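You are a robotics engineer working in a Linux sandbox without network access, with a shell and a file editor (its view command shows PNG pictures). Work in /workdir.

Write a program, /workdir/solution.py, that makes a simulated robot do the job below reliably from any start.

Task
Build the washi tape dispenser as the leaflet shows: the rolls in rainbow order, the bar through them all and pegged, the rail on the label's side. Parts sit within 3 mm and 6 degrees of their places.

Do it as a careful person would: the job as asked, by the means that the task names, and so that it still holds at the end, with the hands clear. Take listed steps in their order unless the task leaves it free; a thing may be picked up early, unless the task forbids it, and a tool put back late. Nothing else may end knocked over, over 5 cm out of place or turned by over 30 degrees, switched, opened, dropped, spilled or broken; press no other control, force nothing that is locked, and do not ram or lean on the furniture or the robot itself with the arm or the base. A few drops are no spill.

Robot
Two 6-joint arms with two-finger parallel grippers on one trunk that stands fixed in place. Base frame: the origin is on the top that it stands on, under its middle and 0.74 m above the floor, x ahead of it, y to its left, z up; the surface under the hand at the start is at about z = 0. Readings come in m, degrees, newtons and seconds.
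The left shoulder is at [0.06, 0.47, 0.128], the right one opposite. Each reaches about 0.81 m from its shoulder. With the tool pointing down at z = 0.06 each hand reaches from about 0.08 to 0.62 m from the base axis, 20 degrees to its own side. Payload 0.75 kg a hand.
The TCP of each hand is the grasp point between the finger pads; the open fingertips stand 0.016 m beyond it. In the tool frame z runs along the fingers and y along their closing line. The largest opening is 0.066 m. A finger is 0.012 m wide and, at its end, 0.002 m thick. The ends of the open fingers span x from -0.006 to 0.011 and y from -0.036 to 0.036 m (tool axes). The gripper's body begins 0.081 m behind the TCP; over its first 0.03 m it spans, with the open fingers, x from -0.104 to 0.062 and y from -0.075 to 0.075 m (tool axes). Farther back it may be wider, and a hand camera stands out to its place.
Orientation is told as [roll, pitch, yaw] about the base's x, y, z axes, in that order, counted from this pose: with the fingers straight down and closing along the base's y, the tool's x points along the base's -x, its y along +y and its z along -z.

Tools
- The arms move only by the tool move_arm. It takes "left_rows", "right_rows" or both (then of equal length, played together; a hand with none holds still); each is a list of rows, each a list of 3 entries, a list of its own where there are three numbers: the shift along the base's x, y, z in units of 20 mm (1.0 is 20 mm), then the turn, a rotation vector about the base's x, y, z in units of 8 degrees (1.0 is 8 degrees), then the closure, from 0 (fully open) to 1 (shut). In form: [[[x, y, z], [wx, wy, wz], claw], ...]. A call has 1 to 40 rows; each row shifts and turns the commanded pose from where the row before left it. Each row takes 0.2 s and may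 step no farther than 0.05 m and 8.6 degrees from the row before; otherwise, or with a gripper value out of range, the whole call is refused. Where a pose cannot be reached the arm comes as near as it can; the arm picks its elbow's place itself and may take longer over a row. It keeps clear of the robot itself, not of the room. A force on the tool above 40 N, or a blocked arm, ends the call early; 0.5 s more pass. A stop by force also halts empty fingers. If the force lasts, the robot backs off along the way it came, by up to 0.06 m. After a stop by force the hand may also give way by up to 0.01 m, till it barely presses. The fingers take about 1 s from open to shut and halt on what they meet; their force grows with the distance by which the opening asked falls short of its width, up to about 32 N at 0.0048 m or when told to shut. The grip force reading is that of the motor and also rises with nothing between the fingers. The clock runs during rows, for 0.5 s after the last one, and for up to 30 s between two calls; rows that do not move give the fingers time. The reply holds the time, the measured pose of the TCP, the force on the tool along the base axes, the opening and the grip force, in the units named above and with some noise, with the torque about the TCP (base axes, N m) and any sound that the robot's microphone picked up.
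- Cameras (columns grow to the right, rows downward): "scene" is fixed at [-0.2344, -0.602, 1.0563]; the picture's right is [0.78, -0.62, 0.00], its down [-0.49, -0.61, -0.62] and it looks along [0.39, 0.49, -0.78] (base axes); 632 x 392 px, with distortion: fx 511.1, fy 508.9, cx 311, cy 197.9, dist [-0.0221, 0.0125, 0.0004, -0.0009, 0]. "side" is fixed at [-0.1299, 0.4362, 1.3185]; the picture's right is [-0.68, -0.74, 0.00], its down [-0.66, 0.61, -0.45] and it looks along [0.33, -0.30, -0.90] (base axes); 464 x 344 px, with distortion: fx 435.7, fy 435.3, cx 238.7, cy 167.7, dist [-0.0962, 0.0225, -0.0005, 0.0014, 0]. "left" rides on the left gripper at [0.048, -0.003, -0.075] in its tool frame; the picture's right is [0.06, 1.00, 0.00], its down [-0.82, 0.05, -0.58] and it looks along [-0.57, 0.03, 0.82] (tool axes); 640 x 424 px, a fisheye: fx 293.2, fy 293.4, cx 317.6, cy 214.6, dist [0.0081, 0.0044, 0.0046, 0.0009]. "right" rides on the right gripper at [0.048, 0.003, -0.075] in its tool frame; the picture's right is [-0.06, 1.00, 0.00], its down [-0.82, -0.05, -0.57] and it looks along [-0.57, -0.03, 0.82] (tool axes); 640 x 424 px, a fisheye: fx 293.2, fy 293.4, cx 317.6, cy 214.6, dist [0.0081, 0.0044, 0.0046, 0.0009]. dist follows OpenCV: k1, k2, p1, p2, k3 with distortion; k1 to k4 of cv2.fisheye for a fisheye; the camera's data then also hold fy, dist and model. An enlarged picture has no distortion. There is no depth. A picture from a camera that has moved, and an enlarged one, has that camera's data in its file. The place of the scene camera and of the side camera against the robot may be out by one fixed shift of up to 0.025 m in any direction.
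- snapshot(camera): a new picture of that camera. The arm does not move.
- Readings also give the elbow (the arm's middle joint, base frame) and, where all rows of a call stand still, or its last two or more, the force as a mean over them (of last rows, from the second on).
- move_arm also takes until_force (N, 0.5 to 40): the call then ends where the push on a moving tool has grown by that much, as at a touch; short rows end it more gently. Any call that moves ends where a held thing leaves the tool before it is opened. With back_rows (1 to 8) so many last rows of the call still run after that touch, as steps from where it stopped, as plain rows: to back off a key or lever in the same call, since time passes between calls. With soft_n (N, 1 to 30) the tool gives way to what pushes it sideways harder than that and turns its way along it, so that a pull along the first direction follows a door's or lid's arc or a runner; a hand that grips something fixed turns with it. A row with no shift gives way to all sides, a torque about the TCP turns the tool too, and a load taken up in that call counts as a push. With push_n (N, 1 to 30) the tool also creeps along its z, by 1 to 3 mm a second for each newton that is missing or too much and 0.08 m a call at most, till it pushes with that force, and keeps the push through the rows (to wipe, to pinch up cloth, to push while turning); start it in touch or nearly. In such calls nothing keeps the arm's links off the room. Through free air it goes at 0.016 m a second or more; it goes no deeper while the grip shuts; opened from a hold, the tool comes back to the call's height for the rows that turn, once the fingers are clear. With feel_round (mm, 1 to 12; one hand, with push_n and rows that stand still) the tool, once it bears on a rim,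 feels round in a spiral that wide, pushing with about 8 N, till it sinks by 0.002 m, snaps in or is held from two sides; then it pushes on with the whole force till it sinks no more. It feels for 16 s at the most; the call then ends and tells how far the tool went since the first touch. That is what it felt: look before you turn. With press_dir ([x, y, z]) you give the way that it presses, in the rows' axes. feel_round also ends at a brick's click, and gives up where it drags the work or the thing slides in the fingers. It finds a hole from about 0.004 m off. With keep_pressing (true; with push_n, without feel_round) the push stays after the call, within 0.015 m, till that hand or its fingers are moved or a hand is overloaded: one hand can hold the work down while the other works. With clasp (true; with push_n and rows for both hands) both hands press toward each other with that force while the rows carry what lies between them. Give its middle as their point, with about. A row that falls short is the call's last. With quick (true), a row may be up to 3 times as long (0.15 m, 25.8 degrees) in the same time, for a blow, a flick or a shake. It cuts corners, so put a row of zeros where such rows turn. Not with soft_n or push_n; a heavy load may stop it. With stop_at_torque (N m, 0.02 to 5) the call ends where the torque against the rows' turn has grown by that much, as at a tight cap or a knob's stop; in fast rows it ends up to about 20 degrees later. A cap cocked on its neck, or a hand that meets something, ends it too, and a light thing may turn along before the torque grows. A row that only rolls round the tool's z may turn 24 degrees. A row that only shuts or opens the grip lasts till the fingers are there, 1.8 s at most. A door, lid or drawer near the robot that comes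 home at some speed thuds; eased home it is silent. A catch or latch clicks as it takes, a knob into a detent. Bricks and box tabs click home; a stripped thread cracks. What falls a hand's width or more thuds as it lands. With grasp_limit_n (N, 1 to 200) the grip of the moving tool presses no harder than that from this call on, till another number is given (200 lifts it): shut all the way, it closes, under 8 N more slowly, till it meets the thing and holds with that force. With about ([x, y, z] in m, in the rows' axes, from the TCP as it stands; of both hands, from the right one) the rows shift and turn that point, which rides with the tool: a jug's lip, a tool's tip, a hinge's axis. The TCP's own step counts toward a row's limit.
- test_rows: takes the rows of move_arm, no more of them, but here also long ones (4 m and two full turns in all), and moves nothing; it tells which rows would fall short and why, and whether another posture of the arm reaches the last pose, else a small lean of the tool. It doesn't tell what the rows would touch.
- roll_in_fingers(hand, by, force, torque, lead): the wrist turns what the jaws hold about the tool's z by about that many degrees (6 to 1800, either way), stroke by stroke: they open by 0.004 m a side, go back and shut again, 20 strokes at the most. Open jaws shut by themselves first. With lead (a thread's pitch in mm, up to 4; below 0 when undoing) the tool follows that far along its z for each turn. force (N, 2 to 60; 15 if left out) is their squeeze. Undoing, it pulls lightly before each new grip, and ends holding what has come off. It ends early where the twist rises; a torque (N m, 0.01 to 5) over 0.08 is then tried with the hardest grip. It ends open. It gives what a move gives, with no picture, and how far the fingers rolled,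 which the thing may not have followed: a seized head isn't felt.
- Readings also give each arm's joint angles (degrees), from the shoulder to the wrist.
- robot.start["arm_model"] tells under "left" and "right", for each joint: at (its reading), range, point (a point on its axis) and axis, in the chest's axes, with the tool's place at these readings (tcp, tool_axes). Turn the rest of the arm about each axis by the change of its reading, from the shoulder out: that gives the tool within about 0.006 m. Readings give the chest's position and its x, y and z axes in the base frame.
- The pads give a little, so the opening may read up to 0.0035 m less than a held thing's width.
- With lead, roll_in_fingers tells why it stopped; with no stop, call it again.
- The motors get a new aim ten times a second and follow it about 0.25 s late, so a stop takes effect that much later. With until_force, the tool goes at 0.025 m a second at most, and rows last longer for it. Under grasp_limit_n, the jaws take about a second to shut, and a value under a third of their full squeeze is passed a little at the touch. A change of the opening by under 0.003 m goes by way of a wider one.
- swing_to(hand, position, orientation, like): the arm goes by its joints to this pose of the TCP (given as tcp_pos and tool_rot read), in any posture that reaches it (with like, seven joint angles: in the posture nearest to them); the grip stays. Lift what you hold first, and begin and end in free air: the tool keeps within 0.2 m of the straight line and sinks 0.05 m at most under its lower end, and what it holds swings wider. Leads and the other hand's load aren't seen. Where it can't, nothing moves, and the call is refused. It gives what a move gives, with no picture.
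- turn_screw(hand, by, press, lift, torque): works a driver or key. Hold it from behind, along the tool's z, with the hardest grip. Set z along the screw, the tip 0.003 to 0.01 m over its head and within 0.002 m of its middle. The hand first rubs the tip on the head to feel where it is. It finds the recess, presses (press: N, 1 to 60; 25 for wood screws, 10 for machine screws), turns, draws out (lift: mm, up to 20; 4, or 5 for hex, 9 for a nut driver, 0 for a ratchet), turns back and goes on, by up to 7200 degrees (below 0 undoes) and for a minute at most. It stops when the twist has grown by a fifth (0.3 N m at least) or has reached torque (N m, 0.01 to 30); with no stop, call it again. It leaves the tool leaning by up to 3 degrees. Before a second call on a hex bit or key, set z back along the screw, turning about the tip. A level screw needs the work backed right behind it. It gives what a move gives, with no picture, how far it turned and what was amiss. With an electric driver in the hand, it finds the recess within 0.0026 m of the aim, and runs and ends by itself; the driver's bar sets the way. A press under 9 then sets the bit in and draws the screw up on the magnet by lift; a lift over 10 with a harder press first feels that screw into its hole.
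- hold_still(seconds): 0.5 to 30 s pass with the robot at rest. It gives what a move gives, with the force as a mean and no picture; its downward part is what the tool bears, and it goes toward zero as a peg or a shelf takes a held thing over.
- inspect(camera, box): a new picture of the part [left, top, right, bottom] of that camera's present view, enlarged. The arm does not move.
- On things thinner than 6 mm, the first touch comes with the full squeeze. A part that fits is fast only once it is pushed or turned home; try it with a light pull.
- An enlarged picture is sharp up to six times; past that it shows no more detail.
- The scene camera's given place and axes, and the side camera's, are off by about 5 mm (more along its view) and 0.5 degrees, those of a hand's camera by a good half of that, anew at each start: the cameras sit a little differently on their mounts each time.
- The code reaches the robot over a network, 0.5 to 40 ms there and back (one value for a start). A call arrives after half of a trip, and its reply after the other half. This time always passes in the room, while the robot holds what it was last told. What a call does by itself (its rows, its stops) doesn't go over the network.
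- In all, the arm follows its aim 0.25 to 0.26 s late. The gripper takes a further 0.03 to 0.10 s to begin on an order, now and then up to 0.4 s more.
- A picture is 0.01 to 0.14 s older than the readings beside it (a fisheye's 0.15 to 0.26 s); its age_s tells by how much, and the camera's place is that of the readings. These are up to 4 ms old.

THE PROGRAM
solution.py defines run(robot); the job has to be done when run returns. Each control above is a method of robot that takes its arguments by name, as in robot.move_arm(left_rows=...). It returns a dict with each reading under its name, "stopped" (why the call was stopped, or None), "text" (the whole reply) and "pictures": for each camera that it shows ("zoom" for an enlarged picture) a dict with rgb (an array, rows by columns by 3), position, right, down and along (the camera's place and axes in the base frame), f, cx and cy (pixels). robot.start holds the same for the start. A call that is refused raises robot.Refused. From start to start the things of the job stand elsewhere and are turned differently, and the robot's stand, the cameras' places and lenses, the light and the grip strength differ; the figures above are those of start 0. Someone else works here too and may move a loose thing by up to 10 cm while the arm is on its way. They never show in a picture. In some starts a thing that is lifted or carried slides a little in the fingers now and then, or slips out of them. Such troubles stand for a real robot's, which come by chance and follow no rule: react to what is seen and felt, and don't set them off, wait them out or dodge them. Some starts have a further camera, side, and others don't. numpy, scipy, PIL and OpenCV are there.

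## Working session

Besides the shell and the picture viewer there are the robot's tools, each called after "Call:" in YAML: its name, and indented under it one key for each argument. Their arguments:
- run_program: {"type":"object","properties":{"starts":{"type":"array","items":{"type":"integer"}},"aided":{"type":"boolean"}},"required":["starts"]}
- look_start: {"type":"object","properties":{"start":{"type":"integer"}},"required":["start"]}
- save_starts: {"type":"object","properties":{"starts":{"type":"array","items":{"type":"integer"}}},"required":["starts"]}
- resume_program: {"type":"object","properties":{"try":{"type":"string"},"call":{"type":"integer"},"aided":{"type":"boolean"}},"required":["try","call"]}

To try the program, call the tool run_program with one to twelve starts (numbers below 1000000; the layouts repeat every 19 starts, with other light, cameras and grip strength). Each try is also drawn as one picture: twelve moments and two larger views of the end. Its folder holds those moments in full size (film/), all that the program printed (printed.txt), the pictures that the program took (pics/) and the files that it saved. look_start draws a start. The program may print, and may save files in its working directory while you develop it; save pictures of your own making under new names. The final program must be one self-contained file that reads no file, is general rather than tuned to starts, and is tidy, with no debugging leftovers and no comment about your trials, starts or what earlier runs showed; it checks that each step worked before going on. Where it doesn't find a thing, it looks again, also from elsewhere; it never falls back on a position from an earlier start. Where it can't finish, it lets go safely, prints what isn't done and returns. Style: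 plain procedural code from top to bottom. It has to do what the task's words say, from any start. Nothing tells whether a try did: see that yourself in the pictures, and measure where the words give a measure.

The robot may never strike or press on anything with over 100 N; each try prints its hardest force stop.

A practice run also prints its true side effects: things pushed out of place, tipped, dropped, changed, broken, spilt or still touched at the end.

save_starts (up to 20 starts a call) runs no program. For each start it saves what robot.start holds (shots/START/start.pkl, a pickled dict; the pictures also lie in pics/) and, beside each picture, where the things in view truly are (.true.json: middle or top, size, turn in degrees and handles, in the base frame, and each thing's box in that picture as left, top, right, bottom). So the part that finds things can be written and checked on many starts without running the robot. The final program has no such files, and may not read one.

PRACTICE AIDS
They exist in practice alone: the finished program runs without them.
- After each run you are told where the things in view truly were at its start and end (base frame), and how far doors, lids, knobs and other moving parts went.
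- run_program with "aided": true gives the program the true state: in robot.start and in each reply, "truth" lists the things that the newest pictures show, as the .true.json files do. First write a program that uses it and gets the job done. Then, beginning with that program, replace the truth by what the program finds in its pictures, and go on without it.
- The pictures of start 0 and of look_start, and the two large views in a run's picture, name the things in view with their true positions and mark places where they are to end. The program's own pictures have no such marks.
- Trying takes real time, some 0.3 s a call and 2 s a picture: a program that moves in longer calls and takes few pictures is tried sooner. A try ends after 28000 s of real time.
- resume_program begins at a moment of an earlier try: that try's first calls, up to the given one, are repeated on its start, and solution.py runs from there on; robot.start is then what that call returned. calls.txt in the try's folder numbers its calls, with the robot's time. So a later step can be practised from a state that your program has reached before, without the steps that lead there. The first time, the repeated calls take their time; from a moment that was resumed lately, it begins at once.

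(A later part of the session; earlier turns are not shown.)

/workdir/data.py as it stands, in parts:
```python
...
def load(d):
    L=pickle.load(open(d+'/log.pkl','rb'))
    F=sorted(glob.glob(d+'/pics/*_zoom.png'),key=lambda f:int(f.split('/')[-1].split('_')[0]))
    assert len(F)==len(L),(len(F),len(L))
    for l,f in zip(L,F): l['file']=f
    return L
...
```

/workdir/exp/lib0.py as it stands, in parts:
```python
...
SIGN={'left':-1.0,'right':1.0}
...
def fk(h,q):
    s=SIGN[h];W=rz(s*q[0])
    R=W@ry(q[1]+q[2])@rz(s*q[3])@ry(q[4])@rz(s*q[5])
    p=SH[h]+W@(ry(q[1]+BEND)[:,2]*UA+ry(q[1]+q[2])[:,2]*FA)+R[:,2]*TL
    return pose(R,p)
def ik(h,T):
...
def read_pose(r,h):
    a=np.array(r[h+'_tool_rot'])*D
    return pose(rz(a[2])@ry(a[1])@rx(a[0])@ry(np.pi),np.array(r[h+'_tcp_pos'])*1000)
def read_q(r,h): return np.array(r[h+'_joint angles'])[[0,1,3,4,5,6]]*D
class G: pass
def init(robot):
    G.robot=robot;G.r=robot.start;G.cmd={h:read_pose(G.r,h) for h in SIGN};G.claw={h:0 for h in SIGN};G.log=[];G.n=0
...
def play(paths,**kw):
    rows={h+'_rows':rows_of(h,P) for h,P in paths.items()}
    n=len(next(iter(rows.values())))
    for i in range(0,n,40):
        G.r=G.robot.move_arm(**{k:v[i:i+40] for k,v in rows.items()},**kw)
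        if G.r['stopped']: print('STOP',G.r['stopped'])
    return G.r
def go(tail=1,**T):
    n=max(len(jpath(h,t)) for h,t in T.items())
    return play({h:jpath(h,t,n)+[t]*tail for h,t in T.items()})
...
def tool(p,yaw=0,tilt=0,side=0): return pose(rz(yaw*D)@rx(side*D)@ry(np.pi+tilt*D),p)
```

View /workdir/v/a.png

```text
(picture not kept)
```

```bash
cd /workdir
cat > exp/e3.py <<'E'
def run(robot):
    init(robot);rng=np.random.default_rng(0);log=[]
    def P(tag,qs,goal):
        r=play({h:[fk(h,q) for q in qs] for h in SIGN})
        log.append((tag,np.array(qs),goal,{k:v for k,v in r.items() if k not in('pictures','text','truth')}))
    for p in ([270,200,110],[260,60+30,110]):
        T=tool(p,-60);q0=ik('left',T)
        go(**{h:fk(h,q0) for h in SIGN})
        for a in (1.5,-1.5,1.5,-1.5):
            P('step',[q0+a*D*np.array([.5,1,1,1,1,1])]*2,q0)
        for mode in ('dither','dither2','push'):
            for k in range(8):
                T1=T.copy();T1[:3,3]+=rng.uniform(-2.5,2.5,3);q=ik('left',T1)
                d=np.array([.15,.55,.35,.1,.1,.1])*D
                if mode=='dither': P(mode,[q+d*a*[1,1,-1,1,1,1] for a in (1.6,-1.45,1.3,-1.15,1.0,-.85,0)],q)
                if mode=='dither2': P(mode,[q+d*a*[1,1,-1,1,1,1] for a in (2.4,-2.1,1.8,-1.55,1.3,-1.1,.9,0)],q)
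                if mode=='push':
                    s=np.sign(q-ik('left',read_pose(G.r,'left')))
                    P(mode,[q+d*s,q+d*s,q],q)
    pickle.dump(log,open('log.pkl','wb'))
E
cat exp/lib0.py exp/e3.py > solution.py
```

```text
(no output)
```

Call:
run_program:
  starts: [6,9]
  aided: true

```text
start 6: the program crashed; ended at 3 s after 3 calls; force stops 0; side effects: none; picture: runs/007_start6/film.png
truly, at the start (base frame, m): dispenser base middle [0.434, -0.052, 0.015], turned -93.0 degrees; dotted tape roll middle [0.234, 0.216, 0.029], turned 176.0 degrees; dotted tape roll middle [0.243, 0.366, 0.029], turned 176.0 degrees; dotted tape roll middle [0.227, 0.116, 0.029], turned 176.0 degrees; dotted tape roll middle [0.237, 0.266, 0.029], turned 176.0 degrees; dotted tape roll middle [0.23, 0.166, 0.029], turned 176.0 degrees; dotted tape roll middle [0.24, 0.316, 0.029], turned 176.0 degrees; end cheek middle [0.399, 0.25, 0.035], turned -83.0 degrees; lock peg middle [0.255, -0.133, 0.006], turned 40.0 degrees; end cheek middle [0.405, 0.195, 0.035], turned -83.0 degrees; lock peg middle [0.161, 0.193, 0.006], turned -39.0 degrees; spindle bar middle [0.226, -0.318, 0.018], turned -114.0 degrees; notched rail middle [0.273, -0.339, 0.016], turned -114.0 degrees; parts holder middle [0.408, 0.175, 0.011], turned -83.0 degrees; roll holder middle [0.234, 0.241, 0.007], turned -94.0 degrees; bar rest middle [0.249, -0.329, 0.007], turned -114.0 degrees
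truly, at the end (base frame, m): dispenser base middle [0.434, -0.052, 0.015], turned -93.0 degrees; dotted tape roll middle [0.234, 0.216, 0.029], turned 176.0 degrees; dotted tape roll middle [0.243, 0.366, 0.029], turned 176.0 degrees; dotted tape roll middle [0.227, 0.116, 0.029], turned 176.0 degrees; dotted tape roll middle [0.237, 0.266, 0.029], turned 176.0 degrees; dotted tape roll middle [0.23, 0.166, 0.029], turned 176.0 degrees; dotted tape roll middle [0.24, 0.316, 0.029], turned 176.0 degrees; end cheek middle [0.399, 0.25, 0.035], turned -83.0 degrees; lock peg middle [0.255, -0.133, 0.006], turned 40.0 degrees; end cheek middle [0.405, 0.195, 0.035], turned -83.0 degrees; lock peg middle [0.161, 0.193, 0.006], turned -39.0 degrees; spindle bar middle [0.226, -0.318, 0.018], turned -114.0 degrees; notched rail middle [0.273, -0.339, 0.016], turned -114.0 degrees; roll holder middle [0.234, 0.241, 0.007], turned -94.0 degrees; bar rest middle [0.249, -0.329, 0.007], turned -114.0 degrees; parts holder middle [0.408, 0.175, 0.011], turned -83.0 degrees
Traceback (most recent call last):
  File "solution.py", line 88, in run
    P('step',[q0+a*D*np.array([.5,1,1,1,1,1])]*2,q0)
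    ~^^^^^^^^^^^^^^^^^^^^^^^^^^^^^^^^^^^^^^^^^^^^^^^
  File "solution.py", line 82, in P
    r=play({h:[fk(h,q) for q in qs] for h in SIGN})
  File "solution.py", line 55, in play
    G.r=G.robot.move_arm(**{k:v[i:i+40] for k,v in rows.items()},**kw)
        ~~~~~~~~~~~~~~~~^^^^^^^^^^^^^^^^^^^^^^^^^^^^^^^^^^^^^^^^^^^^^^
Refused: row 1 steps farther than a row can; nothing moved

start 9: the program crashed; ended at 3 s after 3 calls; force stops 0; side effects: none; picture: runs/007_start9/film.png
truly, at the start (base frame, m): dispenser base middle [0.433, -0.29, 0.015], turned -106.0 degrees; dotted tape roll middle [0.246, 0.065, 0.029], turned 179.0 degrees; dotted tape roll middle [0.249, 0.215, 0.029], turned 179.0 degrees; dotted tape roll middle [0.244, -0.035, 0.029], turned 179.0 degrees; dotted tape roll middle [0.247, 0.115, 0.029], turned 179.0 degrees; dotted tape roll middle [0.245, 0.015, 0.029], turned 179.0 degrees; dotted tape roll middle [0.248, 0.165, 0.029], turned 179.0 degrees; end cheek middle [0.356, 0.177, 0.035], turned -95.0 degrees; lock peg middle [0.113, 0.003, 0.006], turned 98.0 degrees; end cheek middle [0.351, 0.122, 0.035], turned -95.0 degrees; lock peg middle [0.318, -0.237, 0.006], turned -156.0 degrees; spindle bar middle [0.172, -0.261, 0.018], turned -115.0 degrees; notched rail middle [0.218, -0.283, 0.016], turned -115.0 degrees; roll holder middle [0.245, 0.09, 0.007], turned -91.0 degrees; parts holder middle [0.35, 0.102, 0.011], turned -95.0 degrees; bar rest middle [0.195, -0.272, 0.007], turned -115.0 degrees
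truly, at the end (base frame, m): dispenser base middle [0.433, -0.29, 0.015], turned -106.0 degrees; dotted tape roll middle [0.246, 0.065, 0.029], turned 179.0 degrees; dotted tape roll middle [0.249, 0.215, 0.029], turned 179.0 degrees; dotted tape roll middle [0.244, -0.035, 0.029], turned 179.0 degrees; dotted tape roll middle [0.247, 0.115, 0.029], turned 179.0 degrees; dotted tape roll middle [0.245, 0.015, 0.029], turned 179.0 degrees; dotted tape roll middle [0.248, 0.165, 0.029], turned 179.0 degrees; end cheek middle [0.356, 0.177, 0.035], turned -95.0 degrees; lock peg middle [0.113, 0.003, 0.006], turned 98.0 degrees; end cheek middle [0.351, 0.122, 0.035], turned -95.0 degrees; lock peg middle [0.318, -0.237, 0.006], turned -156.0 degrees; spindle bar middle [0.172, -0.261, 0.018], turned -115.0 degrees; notched rail middle [0.218, -0.283, 0.016], turned -115.0 degrees; bar rest middle [0.195, -0.272, 0.007], turned -115.0 degrees; roll holder middle [0.245, 0.09, 0.007], turned -91.0 degrees; parts holder middle [0.35, 0.102, 0.011], turned -95.0 degrees
Traceback (most recent call last):
  File "solution.py", line 88, in run
    P('step',[q0+a*D*np.array([.5,1,1,1,1,1])]*2,q0)
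    ~^^^^^^^^^^^^^^^^^^^^^^^^^^^^^^^^^^^^^^^^^^^^^^^
  File "solution.py", line 82, in P
    r=play({h:[fk(h,q) for q in qs] for h in SIGN})
  File "solution.py", line 55, in play
    G.r=G.robot.move_arm(**{k:v[i:i+40] for k,v in rows.items()},**kw)
        ~~~~~~~~~~~~~~~~^^^^^^^^^^^^^^^^^^^^^^^^^^^^^^^^^^^^^^^^^^^^^^
Refused: row 1 steps farther than a row can; nothing moved
```

```bash
cd /workdir/exp && cat > f1.py <<'E'
from lib0 import *
import glob
np.set_printoptions(precision=2,suppress=True,linewidth=200)
def bestq(r,h):
    q0=read_q(r,h);T=read_pose(r,h)
    return least_squares(lambda q:np.r_[(q-q0)/D/.04,(fk(h,q)[:3,3]-T[:3,3])/.08,Rot.from_matrix(fk(h,q)[:3,:3]@T[:3,:3].T).as_rotvec()/D/.05],q0).x
for d in sorted(glob.glob('/workdir/runs/007*')):
    log=pickle.load(open(d+'/log.pkl','rb'))
    for h in SIGN:
      for L in (log[:28],log[28:]):
        e=np.array([(qs[-1]-bestq(r,h))/D for t,qs,g,r in L if t=='step'])
        print(d[-6:],h,'d',(e[0]+e[2]-e[1]-e[3])/4,'sag',e.mean(0),'rep',abs(e[:2]-e[2:]).mean(0))
        for m in ('dither','dither2','push'):
            if m=='push' and h=='right':continue
            e=np.array([read_pose(r,h)[:3,3]-fk(h,g)[:3,3] for t,qs,g,r in L if t==m]);j=np.array([(g-bestq(r,h))/D for t,qs,g,r in L if t==m])
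            print('     ',m.ljust(8),e.mean(0),e.std(0),j.mean(0),j.std(0))
E
python3 f1.py
```

```text
Traceback (most recent call last):
  File "/workdir/exp/f1.py", line 8, in <module>
    log=pickle.load(open(d+'/log.pkl','rb'))
                    ~~~~^^^^^^^^^^^^^^^^^^^
FileNotFoundError: [Errno 2] No such file or directory: '/workdir/runs/007_start6/log.pkl'
```

```bash
cd /workdir && sed -i 's/np.array(\[.5,1,1,1,1,1\])/np.array([.5,1,-1,.5,.5,.5])/; s/\[270,200,110\],\[260,60+30,110\]/[270,250,120],[440,130,130]/; s/\[440,130,130\]/[360,125,130]/' exp/e3.py && cat exp/lib0.py exp/e3.py > solution.py && sed -i 's/007\*/008*/' exp/f1.py
```

```text
(no output)
```

Call:
run_program:
  starts: [6,9]
  aided: true

```text
start 6: the program ran to its end; ended at 95 s after 58 calls; force stops 0; side effects: none; picture: runs/008_start6/film.png
truly, at the start (base frame, m): dispenser base middle [0.434, -0.052, 0.015], turned -93.0 degrees; dotted tape roll middle [0.234, 0.216, 0.029], turned 176.0 degrees; dotted tape roll middle [0.243, 0.366, 0.029], turned 176.0 degrees; dotted tape roll middle [0.227, 0.116, 0.029], turned 176.0 degrees; dotted tape roll middle [0.237, 0.266, 0.029], turned 176.0 degrees; dotted tape roll middle [0.23, 0.166, 0.029], turned 176.0 degrees; dotted tape roll middle [0.24, 0.316, 0.029], turned 176.0 degrees; end cheek middle [0.399, 0.25, 0.035], turned -83.0 degrees; lock peg middle [0.255, -0.133, 0.006], turned 40.0 degrees; end cheek middle [0.405, 0.195, 0.035], turned -83.0 degrees; lock peg middle [0.161, 0.193, 0.006], turned -39.0 degrees; spindle bar middle [0.226, -0.318, 0.018], turned -114.0 degrees; notched rail middle [0.273, -0.339, 0.016], turned -114.0 degrees; parts holder middle [0.408,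 0.175, 0.011], turned -83.0 degrees; roll holder middle [0.234, 0.241, 0.007], turned -94.0 degrees; bar rest middle [0.249, -0.329, 0.007], turned -114.0 degrees
truly, at the end (base frame, m): dispenser base middle [0.434, -0.052, 0.015], turned -93.0 degrees; dotted tape roll middle [0.234, 0.216, 0.029], turned 176.0 degrees; dotted tape roll middle [0.243, 0.366, 0.029], turned 176.0 degrees; dotted tape roll middle [0.227, 0.116, 0.029], turned 176.0 degrees; dotted tape roll middle [0.237, 0.266, 0.029], turned 176.0 degrees; dotted tape roll middle [0.23, 0.166, 0.029], turned 176.0 degrees; dotted tape roll middle [0.24, 0.316, 0.029], turned 176.0 degrees; end cheek middle [0.399, 0.25, 0.035], turned -83.0 degrees; lock peg middle [0.255, -0.133, 0.006], turned 40.0 degrees; end cheek middle [0.405, 0.195, 0.035], turned -83.0 degrees; lock peg middle [0.161, 0.193, 0.006], turned -39.0 degrees; spindle bar middle [0.226, -0.318, 0.018], turned -114.0 degrees; notched rail middle [0.273, -0.339, 0.016], turned -114.0 degrees; parts holder middle [0.408, 0.175, 0.011], turned -83.0 degrees; roll holder middle [0.234, 0.241, 0.007], turned -94.0 degrees; bar rest middle [0.249, -0.329, 0.007], turned -114.0 degrees

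start 9: the program ran to its end; ended at 94 s after 58 calls; force stops 0; side effects: none; picture: runs/008_start9/film.png
truly, at the start (base frame, m): dispenser base middle [0.433, -0.29, 0.015], turned -106.0 degrees; dotted tape roll middle [0.246, 0.065, 0.029], turned 179.0 degrees; dotted tape roll middle [0.249, 0.215, 0.029], turned 179.0 degrees; dotted tape roll middle [0.244, -0.035, 0.029], turned 179.0 degrees; dotted tape roll middle [0.247, 0.115, 0.029], turned 179.0 degrees; dotted tape roll middle [0.245, 0.015, 0.029], turned 179.0 degrees; dotted tape roll middle [0.248, 0.165, 0.029], turned 179.0 degrees; end cheek middle [0.356, 0.177, 0.035], turned -95.0 degrees; lock peg middle [0.113, 0.003, 0.006], turned 98.0 degrees; end cheek middle [0.351, 0.122, 0.035], turned -95.0 degrees; lock peg middle [0.318, -0.237, 0.006], turned -156.0 degrees; spindle bar middle [0.172, -0.261, 0.018], turned -115.0 degrees; notched rail middle [0.218, -0.283, 0.016], turned -115.0 degrees; roll holder middle [0.245, 0.09, 0.007], turned -91.0 degrees; parts holder middle [0.35, 0.102, 0.011], turned -95.0 degrees; bar rest middle [0.195, -0.272, 0.007], turned -115.0 degrees
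truly, at the end (base frame, m): dispenser base middle [0.433, -0.29, 0.015], turned -106.0 degrees; dotted tape roll middle [0.246, 0.065, 0.029], turned 179.0 degrees; dotted tape roll middle [0.249, 0.215, 0.029], turned 179.0 degrees; dotted tape roll middle [0.244, -0.035, 0.029], turned 179.0 degrees; dotted tape roll middle [0.247, 0.115, 0.029], turned 179.0 degrees; dotted tape roll middle [0.245, 0.015, 0.029], turned 179.0 degrees; dotted tape roll middle [0.248, 0.165, 0.029], turned 179.0 degrees; end cheek middle [0.356, 0.177, 0.035], turned -95.0 degrees; lock peg middle [0.113, 0.003, 0.006], turned 98.0 degrees; end cheek middle [0.351, 0.122, 0.035], turned -95.0 degrees; lock peg middle [0.318, -0.237, 0.006], turned -156.0 degrees; spindle bar middle [0.172, -0.261, 0.018], turned -115.0 degrees; notched rail middle [0.218, -0.283, 0.016], turned -115.0 degrees; parts holder middle [0.35, 0.102, 0.011], turned -95.0 degrees; roll holder middle [0.245, 0.09, 0.007], turned -91.0 degrees; bar rest middle [0.195, -0.272, 0.007], turned -115.0 degrees
```

```bash
cd /workdir/exp && python3 f1.py
```

```text
start6 left d [ 0.05  0.52 -0.45  0.25  0.25 -0.03] sag [ 0.48  0.22 -0.01 -1.06 -0.86  0.74] rep [0.06 0.21 0.15 0.07 0.24 0.15]
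      dither   [-1.58  0.99  1.78] [0.45 0.93 0.97] [ 0.59  0.07  0.28 -1.09 -0.95  1.13] [0.05 0.2  0.21 0.09 0.11 0.07]
      dither2  [-1.41  0.38  1.46] [0.11 0.22 0.22] [ 0.56 -0.04  0.34 -1.13 -0.87  0.97] [0.04 0.04 0.06 0.01 0.08 0.03]
      push     [-1.18  0.15  0.84] [0.69 0.78 0.75] [ 0.54 -0.19  0.37 -1.11 -0.82  0.94] [0.1  0.07 0.21 0.01 0.12 0.1 ]
start6 left d [ 0.01  0.8  -0.58  0.18  0.29  0.18] sag [ 0.59 -0.65  0.43 -1.03 -0.88  0.76] rep [0.18 0.15 0.36 0.24 0.25 0.26]
      dither   [-1.32 -0.13 -2.92] [0.79 0.61 1.88] [ 0.3  -0.59  0.33 -1.   -0.64  0.38] [0.06 0.26 0.17 0.05 0.1  0.07]
      dither2  [-2.17 -0.24 -4.43] [0.54 0.56 1.29] [ 0.21 -0.73  0.26 -1.   -0.68  0.34] [0.07 0.19 0.12 0.03 0.1  0.09]
      push     [-2.22 -0.89 -2.46] [0.72 0.66 1.97] [ 0.17 -0.47  0.25 -1.06 -0.53  0.31] [0.07 0.27 0.23 0.06 0.14 0.09]
start6 right d [-0.06  0.55 -0.49  0.25  0.23 -0.04] sag [ 0.71  0.12  0.34 -1.2  -1.17  1.28] rep [0.1  0.21 0.2  0.18 0.16 0.31]
      dither   [-1.57 -1.4   2.58] [0.46 0.85 0.78] [ 0.65  0.17  0.34 -1.11 -1.13  1.03] [0.11 0.17 0.16 0.02 0.07 0.12]
      dither2  [-1.68 -0.49  2.66] [0.44 0.61 0.55] [ 0.58  0.04  0.49 -1.2  -1.19  0.92] [0.05 0.11 0.12 0.03 0.12 0.07]
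start6 right d [-0.01  0.87 -0.64  0.2   0.31  0.03] sag [ 0.48 -0.61  0.53 -1.06 -0.99  0.65] rep [0.21 0.29 0.5  0.01 0.1  0.37]
      dither   [-1.73 -0.5  -1.93] [1.09 0.56 1.81] [ 0.33 -0.45  0.31 -1.04 -0.81  0.55] [0.09 0.23 0.21 0.05 0.07 0.13]
      dither2  [-2.14  0.43 -3.28] [0.51 0.65 1.68] [ 0.24 -0.66  0.38 -1.1  -0.79  0.39] [0.05 0.22 0.16 0.05 0.16 0.07]
start9 left d [ 0.02  0.63 -0.67  0.2   0.33 -0.03] sag [ 0.93  0.39  0.93 -1.38 -2.42  1.58] rep [0.14 0.16 0.18 0.01 0.24 0.15]
      dither   [-1.85  1.53  4.86] [0.89 0.91 0.96] [ 0.79  0.25  0.71 -1.36 -1.79  1.15] [0.08 0.29 0.23 0.04 0.08 0.09]
      dither2  [-1.38  0.47  4.24] [0.83 0.59 0.47] [ 0.72  0.02  0.83 -1.37 -1.66  1.14] [0.1  0.12 0.17 0.06 0.12 0.13]
      push     [-2.5   0.68  3.7 ] [1.1  0.74 1.31] [ 0.56  0.07  0.67 -1.31 -1.68  1.19] [0.11 0.15 0.29 0.02 0.18 0.06]
start9 left d [-0.01  0.84 -0.58  0.12  0.23  0.02] sag [ 0.43 -0.75  1.1  -1.22 -1.62  0.76] rep [0.06 0.07 0.16 0.13 0.26 0.33]
      dither   [-1.92  0.24  0.87] [0.78 1.27 1.48] [ 0.37 -0.44  0.84 -1.23 -1.48  0.52] [0.08 0.24 0.28 0.01 0.15 0.12]
      dither2  [-2.07 -0.23 -0.93] [0.47 0.75 1.42] [ 0.32 -0.62  0.76 -1.23 -1.31  0.49] [0.06 0.22 0.18 0.07 0.13 0.07]
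      push     [-2.45 -0.62 -0.31] [0.89 0.55 1.54] [ 0.24 -0.51  0.71 -1.2  -1.23  0.41] [0.05 0.31 0.23 0.08 0.11 0.06]
start9 right d [ 0.1   0.51 -0.51  0.16  0.34  0.02] sag [ 0.59  0.05 -0.19 -0.81 -0.68  0.8 ] rep [0.11 0.02 0.09 0.17 0.18 0.05]
      dither   [-2.36 -2.24 -0.93] [0.95 0.91 0.96] [ 0.42 -0.01 -0.19 -0.72 -0.62  0.66] [0.05 0.24 0.24 0.02 0.13 0.08]
      dither2  [-2.21 -1.56 -1.44] [0.69 0.33 0.62] [ 0.3  -0.16 -0.12 -0.65 -0.54  0.56] [0.1  0.09 0.14 0.08 0.09 0.16]
start9 right d [ 0.01  0.83 -0.57  0.24  0.38  0.12] sag [ 0.23 -0.62 -0.12 -0.75 -0.42  0.46] rep [0.13 0.13 0.32 0.21 0.2  0.13]
      dither   [-2.06 -0.81 -4.68] [0.62 1.25 1.31] [ 0.15 -0.47 -0.2  -0.65 -0.29  0.31] [0.08 0.25 0.36 0.08 0.19 0.16]
      dither2  [-2.38 -0.48 -6.55] [0.52 0.48 1.39] [ 0.12 -0.65 -0.28 -0.71 -0.17  0.3 ] [0.05 0.22 0.19 0.06 0.13 0.13]
```

```bash
cd /workdir; ls -R src exp | head -50; ls runs shots | head -80
```

```text
exp:
basefit.pkl
c1.py
e1.py
e2.py
e3.py
f1.py
lib0.py
m1.py
m2.py
m3.py
m4.py
m5.py
m6.py
m7.py
v0.py

src:
a_geom.py
runs:
002_start2
003_start0
004_start0
005_start1
005_start12
005_start13
005_start5
006_start12
006_start18
007_start6
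007_start9
008_start6
008_start9

shots:
0
1
10
11
12
13
14
15
16
17
18
19
2
3
4
5
6
7
8
9
```

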